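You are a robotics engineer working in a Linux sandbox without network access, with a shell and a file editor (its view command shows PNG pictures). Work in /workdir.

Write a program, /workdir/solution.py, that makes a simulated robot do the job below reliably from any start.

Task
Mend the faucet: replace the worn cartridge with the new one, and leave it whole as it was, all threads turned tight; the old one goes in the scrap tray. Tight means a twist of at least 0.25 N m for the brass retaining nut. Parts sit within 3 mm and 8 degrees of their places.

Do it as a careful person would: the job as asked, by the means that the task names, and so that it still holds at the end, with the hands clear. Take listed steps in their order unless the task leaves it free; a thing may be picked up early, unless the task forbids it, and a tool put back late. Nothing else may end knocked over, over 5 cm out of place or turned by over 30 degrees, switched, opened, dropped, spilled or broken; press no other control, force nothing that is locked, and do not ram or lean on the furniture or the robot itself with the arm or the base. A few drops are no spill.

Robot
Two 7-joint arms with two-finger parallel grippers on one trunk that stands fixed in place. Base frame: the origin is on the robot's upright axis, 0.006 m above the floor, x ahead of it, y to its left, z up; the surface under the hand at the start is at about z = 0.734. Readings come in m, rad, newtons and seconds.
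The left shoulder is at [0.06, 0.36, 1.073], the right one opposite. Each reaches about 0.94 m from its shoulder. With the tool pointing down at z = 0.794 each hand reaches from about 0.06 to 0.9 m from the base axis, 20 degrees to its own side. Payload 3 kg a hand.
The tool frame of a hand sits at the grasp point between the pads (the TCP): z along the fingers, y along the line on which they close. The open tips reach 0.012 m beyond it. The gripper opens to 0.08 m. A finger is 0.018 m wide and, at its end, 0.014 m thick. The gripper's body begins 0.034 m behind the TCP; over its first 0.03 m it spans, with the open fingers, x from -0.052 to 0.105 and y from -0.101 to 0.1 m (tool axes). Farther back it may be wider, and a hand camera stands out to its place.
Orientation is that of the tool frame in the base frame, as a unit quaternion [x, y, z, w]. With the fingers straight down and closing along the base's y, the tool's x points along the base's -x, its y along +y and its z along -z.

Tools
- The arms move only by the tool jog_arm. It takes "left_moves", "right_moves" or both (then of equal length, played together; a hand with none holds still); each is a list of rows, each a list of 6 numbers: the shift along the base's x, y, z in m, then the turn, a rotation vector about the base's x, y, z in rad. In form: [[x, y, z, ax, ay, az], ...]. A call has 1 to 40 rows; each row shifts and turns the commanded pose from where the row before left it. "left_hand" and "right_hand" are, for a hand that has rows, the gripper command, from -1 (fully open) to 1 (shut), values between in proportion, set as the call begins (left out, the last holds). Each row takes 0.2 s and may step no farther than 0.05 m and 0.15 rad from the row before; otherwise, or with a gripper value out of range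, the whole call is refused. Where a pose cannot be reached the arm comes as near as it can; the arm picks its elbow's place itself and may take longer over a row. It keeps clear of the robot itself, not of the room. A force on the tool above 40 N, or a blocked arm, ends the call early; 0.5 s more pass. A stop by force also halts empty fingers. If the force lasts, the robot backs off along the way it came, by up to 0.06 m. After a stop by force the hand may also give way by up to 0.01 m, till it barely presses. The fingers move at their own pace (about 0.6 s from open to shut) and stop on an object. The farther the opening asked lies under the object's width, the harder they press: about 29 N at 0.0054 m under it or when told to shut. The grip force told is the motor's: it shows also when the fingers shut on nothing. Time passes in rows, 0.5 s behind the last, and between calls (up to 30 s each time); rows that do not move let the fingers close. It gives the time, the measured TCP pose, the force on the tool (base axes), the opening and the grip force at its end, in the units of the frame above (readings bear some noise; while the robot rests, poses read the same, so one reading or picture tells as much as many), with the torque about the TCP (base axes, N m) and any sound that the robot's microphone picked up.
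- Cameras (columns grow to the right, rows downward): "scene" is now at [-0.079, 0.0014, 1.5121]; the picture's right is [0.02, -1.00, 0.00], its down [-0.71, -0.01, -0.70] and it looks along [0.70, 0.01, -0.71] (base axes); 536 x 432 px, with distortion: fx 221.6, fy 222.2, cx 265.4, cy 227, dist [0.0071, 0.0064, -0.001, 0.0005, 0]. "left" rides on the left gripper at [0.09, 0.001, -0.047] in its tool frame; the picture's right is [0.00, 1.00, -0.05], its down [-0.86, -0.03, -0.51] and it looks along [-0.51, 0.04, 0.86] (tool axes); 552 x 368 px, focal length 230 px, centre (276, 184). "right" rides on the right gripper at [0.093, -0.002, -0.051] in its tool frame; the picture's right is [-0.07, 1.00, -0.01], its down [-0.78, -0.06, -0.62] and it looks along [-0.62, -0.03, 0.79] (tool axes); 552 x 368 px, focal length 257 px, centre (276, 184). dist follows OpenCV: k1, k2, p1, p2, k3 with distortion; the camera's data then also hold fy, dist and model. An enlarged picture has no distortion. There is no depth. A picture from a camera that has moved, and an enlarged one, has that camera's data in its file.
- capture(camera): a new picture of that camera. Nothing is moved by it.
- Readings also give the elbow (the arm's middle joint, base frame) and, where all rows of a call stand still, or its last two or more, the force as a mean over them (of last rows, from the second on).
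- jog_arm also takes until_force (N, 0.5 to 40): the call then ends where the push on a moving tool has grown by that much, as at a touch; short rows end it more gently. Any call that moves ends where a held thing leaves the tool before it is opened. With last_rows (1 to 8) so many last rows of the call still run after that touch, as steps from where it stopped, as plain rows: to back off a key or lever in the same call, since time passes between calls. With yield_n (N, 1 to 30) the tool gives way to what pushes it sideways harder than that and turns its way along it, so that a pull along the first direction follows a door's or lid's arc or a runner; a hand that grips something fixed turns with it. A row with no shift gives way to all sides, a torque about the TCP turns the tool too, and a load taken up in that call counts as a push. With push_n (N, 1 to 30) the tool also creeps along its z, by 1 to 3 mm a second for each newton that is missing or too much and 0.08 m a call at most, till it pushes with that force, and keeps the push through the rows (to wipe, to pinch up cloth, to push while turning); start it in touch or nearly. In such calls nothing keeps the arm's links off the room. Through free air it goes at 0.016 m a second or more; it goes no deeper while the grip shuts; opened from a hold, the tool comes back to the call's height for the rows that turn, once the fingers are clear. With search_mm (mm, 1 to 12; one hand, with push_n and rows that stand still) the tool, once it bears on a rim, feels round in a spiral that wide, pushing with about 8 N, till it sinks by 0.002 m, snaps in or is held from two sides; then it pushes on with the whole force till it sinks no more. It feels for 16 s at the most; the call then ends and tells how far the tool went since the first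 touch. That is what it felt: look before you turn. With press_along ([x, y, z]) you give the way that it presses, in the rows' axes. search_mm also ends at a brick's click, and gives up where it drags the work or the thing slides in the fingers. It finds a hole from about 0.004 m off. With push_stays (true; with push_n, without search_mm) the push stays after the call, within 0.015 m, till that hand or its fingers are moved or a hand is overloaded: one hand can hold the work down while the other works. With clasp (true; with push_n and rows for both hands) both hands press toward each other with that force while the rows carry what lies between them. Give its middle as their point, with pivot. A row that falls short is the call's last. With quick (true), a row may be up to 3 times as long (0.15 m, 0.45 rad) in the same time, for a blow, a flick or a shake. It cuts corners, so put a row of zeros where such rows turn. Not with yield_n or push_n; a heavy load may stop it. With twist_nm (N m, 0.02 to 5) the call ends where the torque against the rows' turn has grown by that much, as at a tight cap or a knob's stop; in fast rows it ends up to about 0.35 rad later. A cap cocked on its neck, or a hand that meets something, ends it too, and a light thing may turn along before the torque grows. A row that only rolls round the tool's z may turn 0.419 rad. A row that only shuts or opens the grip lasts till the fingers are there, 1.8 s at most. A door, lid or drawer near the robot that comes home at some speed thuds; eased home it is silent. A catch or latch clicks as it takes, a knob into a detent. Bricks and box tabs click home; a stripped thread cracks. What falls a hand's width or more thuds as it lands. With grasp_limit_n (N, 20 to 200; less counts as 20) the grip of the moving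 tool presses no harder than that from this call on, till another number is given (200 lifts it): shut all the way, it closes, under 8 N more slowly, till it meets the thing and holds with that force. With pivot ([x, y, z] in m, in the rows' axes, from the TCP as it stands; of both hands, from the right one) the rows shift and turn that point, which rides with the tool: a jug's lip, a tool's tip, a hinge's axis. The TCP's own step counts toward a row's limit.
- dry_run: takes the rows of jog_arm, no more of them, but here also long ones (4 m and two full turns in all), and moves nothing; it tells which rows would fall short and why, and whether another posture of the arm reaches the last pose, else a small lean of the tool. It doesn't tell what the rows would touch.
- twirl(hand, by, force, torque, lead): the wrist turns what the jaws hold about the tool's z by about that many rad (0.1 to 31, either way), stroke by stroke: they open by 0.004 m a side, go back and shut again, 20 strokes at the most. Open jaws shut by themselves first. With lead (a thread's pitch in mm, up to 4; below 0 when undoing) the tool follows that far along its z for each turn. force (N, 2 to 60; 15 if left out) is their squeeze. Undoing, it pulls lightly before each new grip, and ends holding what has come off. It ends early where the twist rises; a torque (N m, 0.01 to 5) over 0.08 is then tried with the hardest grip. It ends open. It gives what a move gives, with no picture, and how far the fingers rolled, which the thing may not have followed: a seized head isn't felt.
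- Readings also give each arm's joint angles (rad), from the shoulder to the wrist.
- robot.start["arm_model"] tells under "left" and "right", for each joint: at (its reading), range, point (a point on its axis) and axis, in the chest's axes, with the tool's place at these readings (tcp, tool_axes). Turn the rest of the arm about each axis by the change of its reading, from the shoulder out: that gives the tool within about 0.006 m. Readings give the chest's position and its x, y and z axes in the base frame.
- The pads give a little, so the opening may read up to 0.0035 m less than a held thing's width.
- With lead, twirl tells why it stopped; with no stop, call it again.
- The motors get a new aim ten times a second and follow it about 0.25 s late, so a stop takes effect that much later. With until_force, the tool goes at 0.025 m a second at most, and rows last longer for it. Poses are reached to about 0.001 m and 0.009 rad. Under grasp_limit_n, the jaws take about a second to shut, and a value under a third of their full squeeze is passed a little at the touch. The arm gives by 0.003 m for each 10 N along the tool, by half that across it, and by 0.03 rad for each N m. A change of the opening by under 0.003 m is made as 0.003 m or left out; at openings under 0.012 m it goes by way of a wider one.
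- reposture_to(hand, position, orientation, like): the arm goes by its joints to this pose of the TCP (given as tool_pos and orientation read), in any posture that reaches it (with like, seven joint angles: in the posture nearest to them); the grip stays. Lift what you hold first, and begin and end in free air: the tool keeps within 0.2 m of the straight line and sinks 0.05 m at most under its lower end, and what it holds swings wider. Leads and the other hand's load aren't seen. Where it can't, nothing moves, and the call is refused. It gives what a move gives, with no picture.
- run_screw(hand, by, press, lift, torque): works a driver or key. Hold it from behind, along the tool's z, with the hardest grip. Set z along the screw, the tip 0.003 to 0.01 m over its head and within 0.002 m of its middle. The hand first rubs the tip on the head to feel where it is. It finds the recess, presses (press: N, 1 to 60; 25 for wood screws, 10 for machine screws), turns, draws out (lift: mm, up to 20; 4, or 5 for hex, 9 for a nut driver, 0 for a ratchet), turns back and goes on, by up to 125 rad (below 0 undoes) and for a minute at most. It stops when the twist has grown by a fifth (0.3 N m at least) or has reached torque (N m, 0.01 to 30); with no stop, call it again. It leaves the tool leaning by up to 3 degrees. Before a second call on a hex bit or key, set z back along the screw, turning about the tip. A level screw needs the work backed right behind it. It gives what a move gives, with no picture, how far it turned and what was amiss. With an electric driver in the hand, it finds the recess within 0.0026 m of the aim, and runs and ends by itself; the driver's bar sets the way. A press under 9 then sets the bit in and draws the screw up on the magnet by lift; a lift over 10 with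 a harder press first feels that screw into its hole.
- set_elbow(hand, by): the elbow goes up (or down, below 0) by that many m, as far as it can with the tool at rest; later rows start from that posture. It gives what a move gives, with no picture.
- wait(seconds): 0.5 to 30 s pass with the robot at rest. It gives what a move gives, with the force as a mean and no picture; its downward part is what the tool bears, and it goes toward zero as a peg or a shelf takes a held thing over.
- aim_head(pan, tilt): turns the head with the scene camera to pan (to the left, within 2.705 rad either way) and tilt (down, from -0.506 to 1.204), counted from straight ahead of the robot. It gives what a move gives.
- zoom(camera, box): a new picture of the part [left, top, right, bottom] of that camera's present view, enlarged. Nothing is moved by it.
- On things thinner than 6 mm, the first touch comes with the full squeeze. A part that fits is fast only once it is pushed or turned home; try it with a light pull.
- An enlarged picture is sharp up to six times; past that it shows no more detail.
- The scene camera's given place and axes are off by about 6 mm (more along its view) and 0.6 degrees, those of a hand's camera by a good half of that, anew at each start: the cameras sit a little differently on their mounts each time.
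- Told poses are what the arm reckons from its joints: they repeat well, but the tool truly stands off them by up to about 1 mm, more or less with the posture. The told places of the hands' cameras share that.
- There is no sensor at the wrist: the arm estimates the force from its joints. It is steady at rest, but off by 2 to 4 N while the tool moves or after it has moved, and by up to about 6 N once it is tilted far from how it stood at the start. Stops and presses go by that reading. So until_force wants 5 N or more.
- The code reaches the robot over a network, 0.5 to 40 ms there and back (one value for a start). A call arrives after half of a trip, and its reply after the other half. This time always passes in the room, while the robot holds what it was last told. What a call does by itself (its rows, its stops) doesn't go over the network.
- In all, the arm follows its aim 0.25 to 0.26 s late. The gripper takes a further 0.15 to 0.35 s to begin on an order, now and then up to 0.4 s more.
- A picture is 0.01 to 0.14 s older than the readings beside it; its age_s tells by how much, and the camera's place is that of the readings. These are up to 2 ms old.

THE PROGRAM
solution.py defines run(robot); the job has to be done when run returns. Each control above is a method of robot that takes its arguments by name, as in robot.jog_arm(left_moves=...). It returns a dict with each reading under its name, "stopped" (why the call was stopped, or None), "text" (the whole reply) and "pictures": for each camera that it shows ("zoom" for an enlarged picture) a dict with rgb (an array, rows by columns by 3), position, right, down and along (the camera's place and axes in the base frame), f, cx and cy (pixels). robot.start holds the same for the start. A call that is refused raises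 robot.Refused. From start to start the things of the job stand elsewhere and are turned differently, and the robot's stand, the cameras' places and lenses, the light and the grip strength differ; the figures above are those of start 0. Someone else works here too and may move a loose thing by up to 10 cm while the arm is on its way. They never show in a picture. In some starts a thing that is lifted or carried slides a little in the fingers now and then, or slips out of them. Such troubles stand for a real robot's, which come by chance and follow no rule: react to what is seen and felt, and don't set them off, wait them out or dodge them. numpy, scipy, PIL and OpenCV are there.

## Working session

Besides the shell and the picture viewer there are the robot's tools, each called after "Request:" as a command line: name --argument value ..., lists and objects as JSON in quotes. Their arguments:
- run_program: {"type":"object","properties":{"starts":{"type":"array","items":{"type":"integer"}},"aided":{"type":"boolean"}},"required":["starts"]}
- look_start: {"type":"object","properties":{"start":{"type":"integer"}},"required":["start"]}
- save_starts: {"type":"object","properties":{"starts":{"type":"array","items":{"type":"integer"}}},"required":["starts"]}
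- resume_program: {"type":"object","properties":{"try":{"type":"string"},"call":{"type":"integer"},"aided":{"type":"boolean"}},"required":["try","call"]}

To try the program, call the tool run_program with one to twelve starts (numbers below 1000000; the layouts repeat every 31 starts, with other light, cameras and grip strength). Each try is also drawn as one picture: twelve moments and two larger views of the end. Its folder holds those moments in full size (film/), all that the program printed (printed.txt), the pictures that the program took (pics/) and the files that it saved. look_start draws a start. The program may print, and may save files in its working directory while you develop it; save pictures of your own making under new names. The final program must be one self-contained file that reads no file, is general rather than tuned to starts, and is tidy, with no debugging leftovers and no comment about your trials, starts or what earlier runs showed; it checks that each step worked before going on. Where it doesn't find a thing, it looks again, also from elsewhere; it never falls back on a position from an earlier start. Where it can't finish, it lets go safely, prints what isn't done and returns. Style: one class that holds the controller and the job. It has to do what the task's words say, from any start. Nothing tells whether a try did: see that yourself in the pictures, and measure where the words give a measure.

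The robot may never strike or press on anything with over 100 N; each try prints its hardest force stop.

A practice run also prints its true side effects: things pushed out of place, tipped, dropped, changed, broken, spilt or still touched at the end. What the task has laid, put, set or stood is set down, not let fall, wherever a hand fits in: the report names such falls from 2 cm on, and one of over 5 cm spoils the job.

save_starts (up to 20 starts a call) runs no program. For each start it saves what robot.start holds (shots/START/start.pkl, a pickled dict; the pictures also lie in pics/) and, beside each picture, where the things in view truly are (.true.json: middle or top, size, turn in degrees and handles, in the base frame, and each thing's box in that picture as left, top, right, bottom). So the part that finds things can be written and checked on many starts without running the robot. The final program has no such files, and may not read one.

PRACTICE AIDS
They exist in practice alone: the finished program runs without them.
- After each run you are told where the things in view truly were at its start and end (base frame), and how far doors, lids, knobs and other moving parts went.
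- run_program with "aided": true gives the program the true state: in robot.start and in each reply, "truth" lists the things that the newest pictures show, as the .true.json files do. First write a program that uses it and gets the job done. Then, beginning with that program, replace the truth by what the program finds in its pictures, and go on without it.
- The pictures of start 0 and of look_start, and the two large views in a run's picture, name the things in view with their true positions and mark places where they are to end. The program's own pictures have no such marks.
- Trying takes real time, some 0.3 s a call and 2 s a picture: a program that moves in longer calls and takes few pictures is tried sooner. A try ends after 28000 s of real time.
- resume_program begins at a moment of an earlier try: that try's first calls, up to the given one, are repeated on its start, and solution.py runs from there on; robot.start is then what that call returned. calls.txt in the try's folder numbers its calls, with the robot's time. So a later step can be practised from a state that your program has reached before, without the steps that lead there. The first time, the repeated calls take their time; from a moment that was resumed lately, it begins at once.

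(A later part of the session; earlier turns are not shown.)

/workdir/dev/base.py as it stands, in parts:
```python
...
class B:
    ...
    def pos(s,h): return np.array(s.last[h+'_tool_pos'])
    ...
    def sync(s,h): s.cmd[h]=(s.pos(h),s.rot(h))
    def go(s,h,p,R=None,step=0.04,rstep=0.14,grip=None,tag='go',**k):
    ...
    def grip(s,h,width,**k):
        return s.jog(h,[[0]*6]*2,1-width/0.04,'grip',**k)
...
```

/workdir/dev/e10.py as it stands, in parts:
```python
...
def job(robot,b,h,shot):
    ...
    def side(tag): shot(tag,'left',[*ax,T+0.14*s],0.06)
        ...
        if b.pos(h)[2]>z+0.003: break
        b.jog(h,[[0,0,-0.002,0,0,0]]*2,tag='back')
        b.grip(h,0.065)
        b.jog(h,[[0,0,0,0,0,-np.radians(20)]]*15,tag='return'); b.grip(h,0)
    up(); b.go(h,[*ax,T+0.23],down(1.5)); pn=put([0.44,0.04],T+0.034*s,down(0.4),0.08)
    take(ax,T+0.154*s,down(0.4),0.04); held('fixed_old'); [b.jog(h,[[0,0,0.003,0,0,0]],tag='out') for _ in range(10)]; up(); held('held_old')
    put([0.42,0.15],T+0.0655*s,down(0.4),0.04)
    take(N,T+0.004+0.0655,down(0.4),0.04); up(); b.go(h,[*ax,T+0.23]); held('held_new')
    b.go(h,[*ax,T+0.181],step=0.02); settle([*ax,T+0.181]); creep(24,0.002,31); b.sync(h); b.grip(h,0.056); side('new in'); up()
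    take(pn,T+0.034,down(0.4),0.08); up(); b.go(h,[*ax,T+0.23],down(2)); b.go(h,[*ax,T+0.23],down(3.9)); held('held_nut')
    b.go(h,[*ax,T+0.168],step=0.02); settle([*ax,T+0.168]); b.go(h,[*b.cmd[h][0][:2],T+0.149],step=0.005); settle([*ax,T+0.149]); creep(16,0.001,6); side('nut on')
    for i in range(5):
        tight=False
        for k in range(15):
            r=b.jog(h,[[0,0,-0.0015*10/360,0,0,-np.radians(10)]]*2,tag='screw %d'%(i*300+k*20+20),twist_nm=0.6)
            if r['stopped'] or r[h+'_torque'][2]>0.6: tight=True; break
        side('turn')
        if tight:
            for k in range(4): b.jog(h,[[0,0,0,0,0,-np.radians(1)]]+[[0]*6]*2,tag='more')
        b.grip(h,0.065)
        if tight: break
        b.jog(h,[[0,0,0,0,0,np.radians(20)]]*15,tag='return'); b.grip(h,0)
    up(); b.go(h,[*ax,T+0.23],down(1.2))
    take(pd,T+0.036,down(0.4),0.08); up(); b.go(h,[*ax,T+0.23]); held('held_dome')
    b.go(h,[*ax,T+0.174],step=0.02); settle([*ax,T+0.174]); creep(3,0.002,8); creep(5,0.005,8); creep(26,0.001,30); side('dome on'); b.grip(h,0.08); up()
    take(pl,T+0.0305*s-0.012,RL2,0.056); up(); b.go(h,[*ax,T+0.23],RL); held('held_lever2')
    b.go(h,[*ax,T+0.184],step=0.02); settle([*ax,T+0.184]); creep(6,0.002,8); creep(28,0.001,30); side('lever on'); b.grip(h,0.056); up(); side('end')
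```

```bash
cd /workdir/dev && grep -E "^(out|creep|settle)" ../runs/017_start0/printed.txt | tail -42 | cut -c1-150; python - <<'E'
s=open('e10.py').read()
s=s.replace("b.sync(h); b.grip(h,0.056)","b.go(h,b.pos(h),tag='unload'); b.grip(h,0.056)")
s=s.replace("side('dome on'); b.grip","side('dome on'); b.go(h,b.pos(h),tag='unload'); b.grip").replace("side('lever on'); b.grip","side('lever on'); b.go(h,b.pos(h),tag='unload'); b.grip")
open('e10.py','w').write(s)
E
cat base.py e10.py > ../solution.py
```

```text
settle t 114.7 p [ 0.6476 -0.0146  0.8874] yaw 23.2 F [1.0, 1.1, -0.8] T [-0.12, 0.07, 0.1] w 0.0399 0.0 | []
settle t 115.4 p [ 0.6475 -0.0144  0.8873] yaw 23.2 F [1.0, 1.2, -0.8] T [-0.11, 0.07, 0.1] w 0.0399 0.1 | []
out t 117.7 p [ 0.6474 -0.0136  0.888 ] yaw 23.1 F [3.9, 1.2, -4.7] T [-0.01, -0.2, 0.11] w 0.0105 29.2 | []
out t 118.4 p [ 0.6471 -0.0142  0.8886] yaw 23.2 F [5.2, 1.0, -9.0] T [0.05, -0.14, 0.04] w 0.0105 29.4 | []
out t 119.2 p [ 0.6467 -0.0141  0.8909] yaw 23.2 F [3.4, 1.0, -8.3] T [0.01, -0.18, -0.01] w 0.0105 28.8 | []
out t 119.9 p [ 0.6465 -0.0143  0.8957] yaw 23.2 F [2.8, -0.4, -8.4] T [0.0, 0.06, 0.0] w 0.0105 28.9 | []
out t 120.6 p [ 0.6465 -0.0143  0.9   ] yaw 23.2 F [0.6, 0.8, -8.9] T [-0.05, 0.09, 0.08] w 0.0105 29.0 | []
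out t 121.3 p [ 0.6473 -0.0137  0.9041] yaw 23.2 F [-1.0, -1.2, -5.2] T [-0.07, 0.09, 0.02] w 0.0105 29.1 | []
out t 122.0 p [ 0.647  -0.0138  0.9068] yaw 23.2 F [-0.4, -1.3, -6.4] T [0.06, -0.05, -0.03] w 0.0105 28.7 | []
out t 122.9 p [ 0.6473 -0.0136  0.9113] yaw 23.2 F [1.2, -1.1, -2.7] T [0.13, 0.1, 0.03] w 0.0105 28.9 | []
out t 123.6 p [ 0.6472 -0.0137  0.9136] yaw 23.2 F [1.0, -0.2, -2.1] T [0.01, 0.12, 0.04] w 0.0105 29.3 | []
out t 124.3 p [ 0.647  -0.0138  0.9168] yaw 23.2 F [2.1, 0.2, -3.0] T [-0.08, 0.05, 0.02] w 0.0105 29.1 | []
settle t 142.8 p [ 0.6913 -0.2264  0.8025] yaw 23.2 F [1.0, -1.0, -0.3] T [0.06, -0.02, -0.04] w 0.0403 0.0 | []
settle t 143.5 p [ 0.6925 -0.2262  0.8038] yaw 23.2 F [0.6, 0.0, 0.2] T [-0.02, -0.03, -0.05] w 0.0403 0.1 | []
settle t 144.2 p [ 0.6925 -0.2264  0.8023] yaw 23.2 F [0.0, 0.2, -1.4] T [-0.04, -0.1, -0.11] w 0.0403 0.1 | []
settle t 153.1 p [ 0.6468 -0.0142  0.9143] yaw 23.2 F [0.6, 0.7, -2.0] T [-0.16, 0.02, 0.02] w 0.0105 29.0 | []
settle t 153.8 p [ 0.648  -0.0142  0.9139] yaw 23.2 F [0.1, -1.3, -1.5] T [0.05, -0.05, 0.12] w 0.0105 28.6 | []
settle t 154.5 p [ 0.6478 -0.0143  0.9151] yaw 23.2 F [0.8, -0.4, -2.0] T [-0.09, -0.04, 0.06] w 0.0105 29.5 | []
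creep t 155.2 p [ 0.6484 -0.0144  0.9132] yaw 23.2 F [0.1, -0.7, -1.7] T [0.08, -0.02, 0.03] w 0.0105 28.7 | []
creep t 155.9 p [ 0.648  -0.0146  0.9108] yaw 23.2 F [-0.1, -1.2, -2.2] T [0.12, 0.05, 0.04] w 0.0105 29.0 | []
creep t 156.7 p [ 0.6481 -0.0143  0.9097] yaw 23.2 F [0.3, -2.2, -1.3] T [0.28, 0.13, 0.12] w 0.0105 29.0 | []
creep t 157.4 p [ 0.6481 -0.0144  0.9079] yaw 23.2 F [0.8, -2.6, -2.2] T [0.24, 0.18, 0.18] w 0.0105 28.5 | []
creep t 158.1 p [ 0.6478 -0.0144  0.9079] yaw 23.2 F [2.6, -2.5, 0.5] T [0.22, 0.15, 0.15] w 0.0105 28.8 | []
creep t 158.8 p [ 0.648  -0.0143  0.9079] yaw 23.2 F [-0.7, -3.6, 4.5] T [0.15, 0.23, 0.15] w 0.0105 29.1 | []
creep t 159.5 p [ 0.6484 -0.0141  0.9072] yaw 23.2 F [-1.9, -3.1, 7.3] T [0.04, 0.17, 0.18] w 0.0105 28.9 | []
creep t 160.2 p [ 0.648  -0.0142  0.9054] yaw 23.2 F [-1.3, -1.1, 8.4] T [0.17, -0.11, 0.14] w 0.0105 29.2 | []
creep t 160.9 p [ 0.6481 -0.0141  0.9037] yaw 23.2 F [-1.9, -0.3, 9.8] T [0.03, -0.09, 0.16] w 0.0105 29.0 | []
creep t 161.7 p [ 0.6482 -0.0136  0.9021] yaw 23.2 F [-0.7, -1.8, 11.4] T [-0.01, 0.12, 0.09] w 0.0105 29.1 | []
creep t 162.4 p [ 0.6482 -0.0136  0.9021] yaw 23.2 F [-1.6, -1.6, 15.3] T [0.01, 0.16, 0.11] w 0.0105 29.1 | []
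creep t 163.1 p [ 0.6482 -0.0139  0.9003] yaw 23.2 F [-1.2, -1.9, 14.8] T [-0.01, 0.14, -0.02] w 0.0105 28.9 | []
creep t 163.8 p [ 0.6484 -0.0139  0.8983] yaw 23.2 F [-2.6, -1.8, 15.9] T [-0.05, 0.07, -0.03] w 0.0105 29.3 | []
creep t 164.5 p [ 0.6484 -0.0136  0.8963] yaw 23.2 F [-3.4, -2.5, 15.5] T [-0.04, -0.04, 0.04] w 0.0105 29.7 | []
creep t 165.2 p [ 0.6484 -0.0133  0.8943] yaw 23.3 F [-1.7, -2.6, 14.5] T [-0.04, 0.04, 0.13] w 0.0105 29.0 | []
creep t 165.9 p [ 0.6486 -0.0135  0.8922] yaw 23.3 F [-0.6, -2.2, 14.7] T [-0.05, 0.14, 0.14] w 0.0105 29.0 | []
creep t 166.7 p [ 0.6486 -0.0135  0.8906] yaw 23.3 F [-2.6, -2.5, 14.6] T [-0.03, -0.11, 0.12] w 0.0105 29.1 | []
creep t 167.4 p [ 0.6487 -0.0134  0.8887] yaw 23.3 F [-1.9, -2.4, 14.7] T [0.03, 0.13, 0.11] w 0.0105 29.5 | []
creep t 168.1 p [ 0.6484 -0.0133  0.8879] yaw 23.3 F [-2.8, -3.2, 15.9] T [-0.02, 0.04, 0.14] w 0.0105 28.9 | []
creep t 168.8 p [ 0.6484 -0.0133  0.8879] yaw 23.3 F [-4.2, -4.4, 19.1] T [0.0, 0.05, 0.12] w 0.0105 28.9 | []
creep t 169.5 p [ 0.6484 -0.0133  0.8879] yaw 23.3 F [-5.9, -5.3, 23.0] T [-0.03, 0.08, 0.16] w 0.0105 28.8 | []
creep t 170.2 p [ 0.6484 -0.0133  0.8877] yaw 23.3 F [-8.5, -6.7, 26.6] T [0.09, -0.23, 0.13] w 0.0105 29.1 | []
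creep t 170.9 p [ 0.6485 -0.0133  0.8877] yaw 23.3 F [-9.1, -7.6, 30.5] T [-0.03, 0.03, 0.1] w 0.0105 28.8 | []
creep t 171.7 p [ 0.6485 -0.0133  0.8877] yaw 23.3 F [-10.7, -8.5, 34.3] T [-0.06, 0.05, 0.1] w 0.0105 29.3 | []
```

Request:
run_program --starts '[0]' --aided true

```text
start 0: the program crashed; ended at 107 s after 62 calls; force stops 0; side effects: fc nut is still touched; picture: runs/018_start0/film.png
truly, at the start (base frame, m): kitchen faucet middle [0.631, 0.008, 0.794], turned -92.0 degrees; new cartridge middle [0.692, -0.226, 0.777], turned -162.0 degrees; dome cover middle [0.647, -0.014, 0.854], turned -92.0 degrees; faucet lever middle [0.629, 0.017, 0.895], turned -92.0 degrees; scrap tray top [0.623, 0.239, 0.738], turned -80.0 degrees; scrap tray middle [0.623, 0.239, 0.752], turned -80.0 degrees; red bumper box middle [0.512, -0.374, 0.746], turned -72.0 degrees
truly, at the end (base frame, m): kitchen faucet middle [0.631, 0.008, 0.794], turned -92.0 degrees; new cartridge middle [0.692, -0.226, 0.777], turned -162.0 degrees; brass retaining nut middle [0.454, 0.037, 0.751], turned -110.0 degrees; dome cover middle [0.45, -0.069, 0.755], turned -92.0 degrees; faucet lever middle [0.513, -0.192, 0.743], turned 148.0 degrees; worn cartridge middle [0.647, -0.014, 0.861], turned -92.0 degrees; scrap tray top [0.623, 0.239, 0.738], turned -80.0 degrees; scrap tray middle [0.623, 0.239, 0.752], turned -80.0 degrees; white parts tray middle [0.686, -0.218, 0.743], turned -87.0 degrees; faucet leaflet middle [0.945, -0.008, 0.867], turned -93.0 degrees; red bumper box middle [0.512, -0.374, 0.746], turned -72.0 degrees
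1, 0.2, -2.2] T [0.0, -0.05, 0.09] w 0.0479 28.5 | []
pull t 80.0 p [ 0.6477 -0.0141  0.8714] yaw -137.9 F [1.4, 1.3, -12.8] T [0.05, -0.1, 0.09] w 0.0479 28.9 | []
back t 81.0 p [ 0.6477 -0.0141  0.8714] yaw -137.9 F [-1.0, -0.9, -4.3] T [0.02, 0.01, 0.08] w 0.0479 28.7 | []
grip t 82.3 p [ 0.6477 -0.0141  0.8715] yaw -137.9 F [0.4, -0.5, -2.5] T [0.07, -0.02, 0.06] w 0.0648 0.1 | []
return t 85.8 p [ 0.6484 -0.0137  0.8721] yaw -78.2 F [1.7, -0.4, -1.1] T [0.05, -0.04, -0.01] w 0.0648 0.1 | []
grip t 87.6 p [ 0.6474 -0.0143  0.8717] yaw -77.8 F [1.1, -0.4, -0.6] T [-0.03, 0.11, 0.03] w 0.0479 29.0 | []
stroke t 91.1 p [ 0.6473 -0.0141  0.8731] yaw -137.5 F [0.8, -0.4, -0.6] T [0.19, 0.09, 0.03] w 0.0479 29.1 | []
pull t 92.2 p [ 0.648  -0.0144  0.8763] yaw -137.8 F [0.1, 0.6, -1.3] T [-0.09, -0.01, -0.02] w 0.0479 28.9 | []
up t 94.5 p [ 0.6475 -0.0148  0.9617] yaw -137.8 F [-0.1, -0.2, -2.0] T [-0.04, -0.02, 0.0] w 0.0479 28.9 | []
go t 98.5 p [ 0.6473 -0.0137  0.9619] yaw 86.2 F [0.3, -1.2, -2.3] T [0.1, 0.06, 0.08] w 0.0479 29.6 | []
over t 100.6 p [0.4404 0.0397 0.9616] yaw 23.0 F [1.2, 0.8, -2.8] T [-0.14, 0.06, -0.01] w 0.0479 29.0 | []
down t 103.6 p [0.4423 0.0434 0.7802] yaw 23.4 F [-1.2, -1.9, 1.0] T [0.17, -0.16, 0.1] w 0.0 22.3 | ['stopped in row 10 (right hand): the held thing left the tool; the commanded pose is now the measured one']
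set t 107.0 p [0.4423 0.0433 0.7802] yaw 23.0 F [1.9, -1.3, 28.0] T [-0.11, 0.2, 0.13] w 0.0 22.3 | []
Traceback (most recent call last):
  File "solution.py", line 76, in run
    try: job(robot,b,h,shot)
         ~~~^^^^^^^^^^^^^^^^
  File "solution.py", line 119, in job
    up(); b.go(h,[*ax,T+0.23],down(1.5)); pn=put([0.44,0.04],T+0.034*s,down(0.4),0.08)
                                             ~~~^^^^^^^^^^^^^^^^^^^^^^^^^^^^^^^^^^^^^^
  File "solution.py", line 96, in put
    b.go(h,[*P,T+0.23],R,tag='over'); b.go(h,[*P,z+0.004],R,step=0.02,tag='down'); b.go(h,[*P,z],R,step=0.001,tag='set'); p=b.pos(h); b.grip(h,w); up(); return p[:2]
                                                                                   ~~~~^^^^^^^^^^^^^^^^^^^^^^^^^^^^^^^^^
  File "solution.py", line 44, in go
    assert np.linalg.norm(s.pos(h)-p)<0.01
           ^^^^^^^^^^^^^^^^^^^^^^^^^^^^^^^
AssertionError
```

Request:
run_program --starts '[0,31,62,93]' --aided true

```text
start 0: the program ran to its end; ended at 368 s after 322 calls; force stops 0; side effects: none; picture: runs/019_start0/film.png
truly, at the start (base frame, m): kitchen faucet middle [0.631, 0.008, 0.794], turned -92.0 degrees; new cartridge middle [0.692, -0.226, 0.777], turned -162.0 degrees; dome cover middle [0.647, -0.014, 0.854], turned -92.0 degrees; faucet lever middle [0.629, 0.017, 0.895], turned -92.0 degrees; scrap tray top [0.623, 0.239, 0.738], turned -80.0 degrees; scrap tray middle [0.623, 0.239, 0.752], turned -80.0 degrees; red bumper box middle [0.512, -0.374, 0.746], turned -72.0 degrees
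truly, at the end (base frame, m): kitchen faucet middle [0.631, 0.008, 0.794], turned -92.0 degrees; new cartridge middle [0.648, -0.014, 0.861], turned -163.0 degrees; dome cover middle [0.648, -0.014, 0.854], turned -88.0 degrees; faucet lever middle [0.628, 0.017, 0.9], turned -91.0 degrees; worn cartridge middle [0.421, 0.152, 0.773], turned -93.0 degrees; scrap tray top [0.623, 0.239, 0.738], turned -80.0 degrees; scrap tray middle [0.623, 0.239, 0.752], turned -80.0 degrees; white parts tray middle [0.686, -0.218, 0.743], turned -87.0 degrees; faucet leaflet middle [0.945, -0.008, 0.867], turned -93.0 degrees; red bumper box middle [0.512, -0.374, 0.746], turned -72.0 degrees

start 31: the program crashed; ended at 42 s after 29 calls; force stops 0; side effects: the hand isn't clear of fc old; picture: runs/019_start31/film.png
truly, at the start (base frame, m): kitchen faucet middle [0.631, 0.008, 0.794], turned -92.0 degrees; new cartridge middle [0.692, -0.226, 0.777], turned -162.0 degrees; dome cover middle [0.647, -0.014, 0.854], turned -92.0 degrees; faucet lever middle [0.629, 0.017, 0.895], turned -92.0 degrees; scrap tray top [0.623, 0.239, 0.738], turned -80.0 degrees; white parts tray middle [0.686, -0.218, 0.743], turned -87.0 degrees; red bumper box middle [0.512, -0.374, 0.746], turned -72.0 degrees; scrap tray middle [0.623, 0.239, 0.752], turned -80.0 degrees
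truly, at the end (base frame, m): kitchen faucet middle [0.631, 0.008, 0.794], turned -92.0 degrees; new cartridge middle [0.692, -0.226, 0.777], turned -162.0 degrees; dome cover middle [0.647, -0.014, 0.855], turned -85.0 degrees; faucet lever middle [0.513, -0.19, 0.743], turned 144.0 degrees; worn cartridge middle [0.647, -0.014, 0.861], turned -92.0 degrees; scrap tray top [0.623, 0.239, 0.738], turned -80.0 degrees; scrap tray middle [0.623, 0.239, 0.752], turned -80.0 degrees; white parts tray middle [0.686, -0.218, 0.743], turned -87.0 degrees; faucet leaflet middle [0.945, -0.008, 0.867], turned -93.0 degrees; red bumper box middle [0.512, -0.374, 0.746], turned -72.0 degrees
.746] [0.066, 0.043, 0.024] -72.0 0 [0.734, 0.758]
    T brass retaining nut [0.647, -0.014, 0.852] [0.05, 0.05, 0.034] -92.0 0 [0.835, 0.869]
over t 22.2 p [ 0.4701 -0.1897  0.9628] yaw 0.3 F [0.8, 1.1, 0.2] T [-0.18, 0.32, -0.06] w 0.035 44.5 | []
down t 24.9 p [ 0.47   -0.1899  0.7546] yaw 0.3 F [0.8, 0.5, 0.2] T [-0.12, 0.25, 0.0] w 0.035 43.7 | []
set t 26.2 p [ 0.4702 -0.1901  0.7534] yaw 0.2 F [0.6, -0.4, 6.9] T [-0.22, 0.49, -0.16] w 0.035 43.6 | []
grip t 28.0 p [ 0.47   -0.19    0.7534] yaw 0.3 F [1.0, 0.4, 1.2] T [-0.17, 0.45, -0.1] w 0.0561 0.0 | []
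up t 32.9 p [ 0.4699 -0.19    0.9616] yaw 0.3 F [0.2, 0.9, -0.1] T [-0.09, 0.18, -0.02] w 0.0561 0.0 | []
over t 34.8 p [ 0.6474 -0.0141  0.9626] yaw 23.2 F [-0.8, 0.6, 0.1] T [-0.14, 0.11, 0.02] w 0.08 0.0 | []
down t 36.4 p [ 0.6475 -0.0139  0.8674] yaw 23.1 F [0.2, 0.3, 0.7] T [-0.12, 0.18, -0.09] w 0.08 0.0 | []
settle t 37.1 p [ 0.6475 -0.0139  0.8679] yaw 23.1 F [0.3, -0.1, 0.1] T [-0.08, 0.11, -0.02] w 0.08 0.0 | []
settle t 37.8 p [ 0.6477 -0.0148  0.8689] yaw 23.1 F [0.7, 0.4, 0.0] T [-0.16, 0.28, 0.04] w 0.08 0.1 | []
settle t 38.5 p [ 0.6475 -0.0136  0.868 ] yaw 23.1 F [0.8, 0.6, 0.0] T [-0.2, 0.23, -0.04] w 0.08 0.0 | []
grip t 40.6 p [ 0.6479 -0.0145  0.8681] yaw 23.1 F [0.5, 1.0, 0.1] T [-0.14, 0.08, -0.03] w 0.0549 44.0 | []
    T faucet lever [0.513, -0.19, 0.743] [0.095, 0.075, 0.027] 144.0 13 [0.716, 0.77]
up t 42.0 p [ 0.6474 -0.0137  0.9141] yaw 23.1 F [0.2, 0.9, 0.5] T [-0.02, 0.06, -0.14] w 0.0264 0.0 | ['heard: pop', 'stopped in row 5 (right hand): the held thing left the tool; the commanded pose is now the measured one']
Traceback (most recent call last):
  File "solution.py", line 76, in run
    try: job(robot,b,h,shot)
         ~~~^^^^^^^^^^^^^^^^
  File "solution.py", line 108, in job
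    take(ax,T+0.135*s,down(0.4),0.08); held('fixed_dome'); up(); pd=put([0.45,-0.07],T+0.036*s,down(0.4),0.08)
                                                           ~~^^
  File "solution.py", line 97, in up
    def up(): b.go(h,[*b.cmd[h][0][:2],T+0.23],step=0.01,tag='up')
              ~~~~^^^^^^^^^^^^^^^^^^^^^^^^^^^^^^^^^^^^^^^^^^^^^^^^
  File "solution.py", line 44, in go
    assert np.linalg.norm(s.pos(h)-p)<0.01
           ^^^^^^^^^^^^^^^^^^^^^^^^^^^^^^^
AssertionError

start 62: the program ran to its end; ended at 379 s after 328 calls; force stops 0; side effects: none; picture: runs/019_start62/film.png
truly, at the start (base frame, m): kitchen faucet middle [0.631, 0.008, 0.794], turned -92.0 degrees; new cartridge middle [0.692, -0.226, 0.777], turned -162.0 degrees; dome cover middle [0.647, -0.014, 0.854], turned -92.0 degrees; faucet lever middle [0.629, 0.017, 0.895], turned -92.0 degrees; scrap tray top [0.622, 0.24, 0.738], turned -79.0 degrees; red bumper box middle [0.512, -0.374, 0.746], turned -72.0 degrees; white parts tray middle [0.686, -0.217, 0.743], turned -87.0 degrees; scrap tray middle [0.622, 0.24, 0.752], turned -79.0 degrees
truly, at the end (base frame, m): kitchen faucet middle [0.631, 0.008, 0.794], turned -92.0 degrees; new cartridge middle [0.648, -0.014, 0.861], turned -163.0 degrees; dome cover middle [0.648, -0.014, 0.854], turned -91.0 degrees; faucet lever middle [0.632, 0.093, 0.752], turned 115.0 degrees; worn cartridge middle [0.419, 0.153, 0.773], turned -93.0 degrees; scrap tray top [0.622, 0.24, 0.738], turned -79.0 degrees; scrap tray middle [0.622, 0.24, 0.752], turned -79.0 degrees; white parts tray middle [0.686, -0.217, 0.743], turned -87.0 degrees; faucet leaflet middle [0.945, -0.007, 0.867], turned -93.0 degrees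; red bumper box middle [0.512, -0.374, 0.746], turned -72.0 degrees

start 93: the program crashed; ended at 299 s after 228 calls; force stops 0; side effects: none; picture: runs/019_start93/film.png
truly, at the start (base frame, m): kitchen faucet middle [0.631, 0.008, 0.794], turned -92.0 degrees; new cartridge middle [0.692, -0.226, 0.777], turned -162.0 degrees; dome cover middle [0.647, -0.014, 0.854], turned -92.0 degrees; faucet lever middle [0.629, 0.017, 0.895], turned -92.0 degrees; scrap tray top [0.623, 0.239, 0.738], turned -80.0 degrees; white parts tray middle [0.686, -0.218, 0.743], turned -87.0 degrees; red bumper box middle [0.512, -0.374, 0.746], turned -72.0 degrees; scrap tray middle [0.623, 0.239, 0.752], turned -80.0 degrees
truly, at the end (base frame, m): kitchen faucet middle [0.631, 0.008, 0.794], turned -93.0 degrees; new cartridge middle [0.647, -0.014, 0.861], turned -164.0 degrees; brass retaining nut middle [0.647, -0.014, 0.852], turned -92.0 degrees; dome cover middle [0.447, -0.072, 0.755], turned -102.0 degrees; faucet lever middle [0.513, -0.191, 0.743], turned 145.0 degrees; worn cartridge middle [0.42, 0.15, 0.773], turned -93.0 degrees; scrap tray top [0.623, 0.239, 0.738], turned -80.0 degrees; scrap tray middle [0.623, 0.239, 0.752], turned -80.0 degrees; white parts tray middle [0.686, -0.218, 0.743], turned -87.0 degrees; red bumper box middle [0.512, -0.374, 0.746], turned -72.0 degrees; faucet leaflet middle [0.945, -0.008, 0.867], turned -93.0 degrees
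-90.0 0 [0.835, 0.869]
more t 275.8 p [ 0.6473 -0.0146  0.8706] yaw -75.3 F [-1.8, 0.3, -0.4] T [0.25, -1.38, -0.1] w 0.0476 40.7 | []
more t 276.9 p [ 0.647  -0.0146  0.8706] yaw -76.1 F [6.9, 0.6, -2.5] T [0.33, -0.26, 0.08] w 0.0476 41.1 | []
more t 278.0 p [ 0.647  -0.0146  0.8706] yaw -76.9 F [2.7, -0.4, -1.2] T [-0.11, 1.32, 0.48] w 0.0476 40.8 | []
more t 279.2 p [ 0.6469 -0.0146  0.8706] yaw -78.1 F [1.0, -2.0, 0.4] T [0.12, 1.18, 0.61] w 0.0476 40.8 | []
grip t 282.1 p [ 0.6469 -0.0146  0.8695] yaw -79.1 F [0.1, 0.2, -1.2] T [0.0, -0.07, -0.06] w 0.0647 0.0 | []
up t 284.7 p [ 0.6473 -0.0143  0.963 ] yaw -79.1 F [-1.5, -1.2, -2.3] T [0.14, -0.11, -0.02] w 0.0647 0.2 | []
go t 289.1 p [ 0.6473 -0.0146  0.9624] yaw 69.1 F [-0.5, 0.1, -1.9] T [0.01, -0.14, 0.03] w 0.0647 0.1 | []
over t 290.9 p [ 0.4504 -0.071   0.9621] yaw 22.8 F [1.0, -0.1, -1.1] T [0.05, 0.08, 0.05] w 0.0795 0.1 | []
down t 293.4 p [ 0.4499 -0.0703  0.7691] yaw 23.2 F [1.5, 0.4, -0.5] T [0.0, 0.13, -0.05] w 0.0795 0.0 | []
settle t 294.2 p [ 0.4506 -0.0693  0.7692] yaw 23.2 F [-0.1, -0.7, -1.3] T [0.09, -0.07, -0.09] w 0.0795 0.0 | []
settle t 294.9 p [ 0.4506 -0.0694  0.7692] yaw 23.2 F [0.0, -1.0, -1.2] T [0.12, -0.07, -0.08] w 0.0795 0.1 | []
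settle t 295.6 p [ 0.4508 -0.0706  0.7689] yaw 23.2 F [0.4, -0.7, -2.6] T [0.1, -0.03, -0.07] w 0.0795 0.1 | []
grip t 297.5 p [ 0.4513 -0.0703  0.7698] yaw 23.2 F [-1.2, -0.1, -2.5] T [0.05, -0.1, -0.12] w 0.0539 40.8 | []
up t 298.7 p [ 0.451  -0.0704  0.8074] yaw 23.3 F [-0.8, 0.4, -2.4] T [-0.05, -0.13, 0.06] w 0.0423 0.2 | ['stopped in row 4 (right hand): the held thing left the tool; the commanded pose is now the measured one']
Traceback (most recent call last):
  File "solution.py", line 76, in run
    try: job(robot,b,h,shot)
         ~~~^^^^^^^^^^^^^^^^
  File "solution.py", line 138, in job
    take(pd,T+0.036,down(0.4),0.08); up(); b.go(h,[*ax,T+0.23]); held('held_dome')
                                     ~~^^
  File "solution.py", line 97, in up
    def up(): b.go(h,[*b.cmd[h][0][:2],T+0.23],step=0.01,tag='up')
              ~~~~^^^^^^^^^^^^^^^^^^^^^^^^^^^^^^^^^^^^^^^^^^^^^^^^
  File "solution.py", line 44, in go
    assert np.linalg.norm(s.pos(h)-p)<0.01
           ^^^^^^^^^^^^^^^^^^^^^^^^^^^^^^^
AssertionError
```

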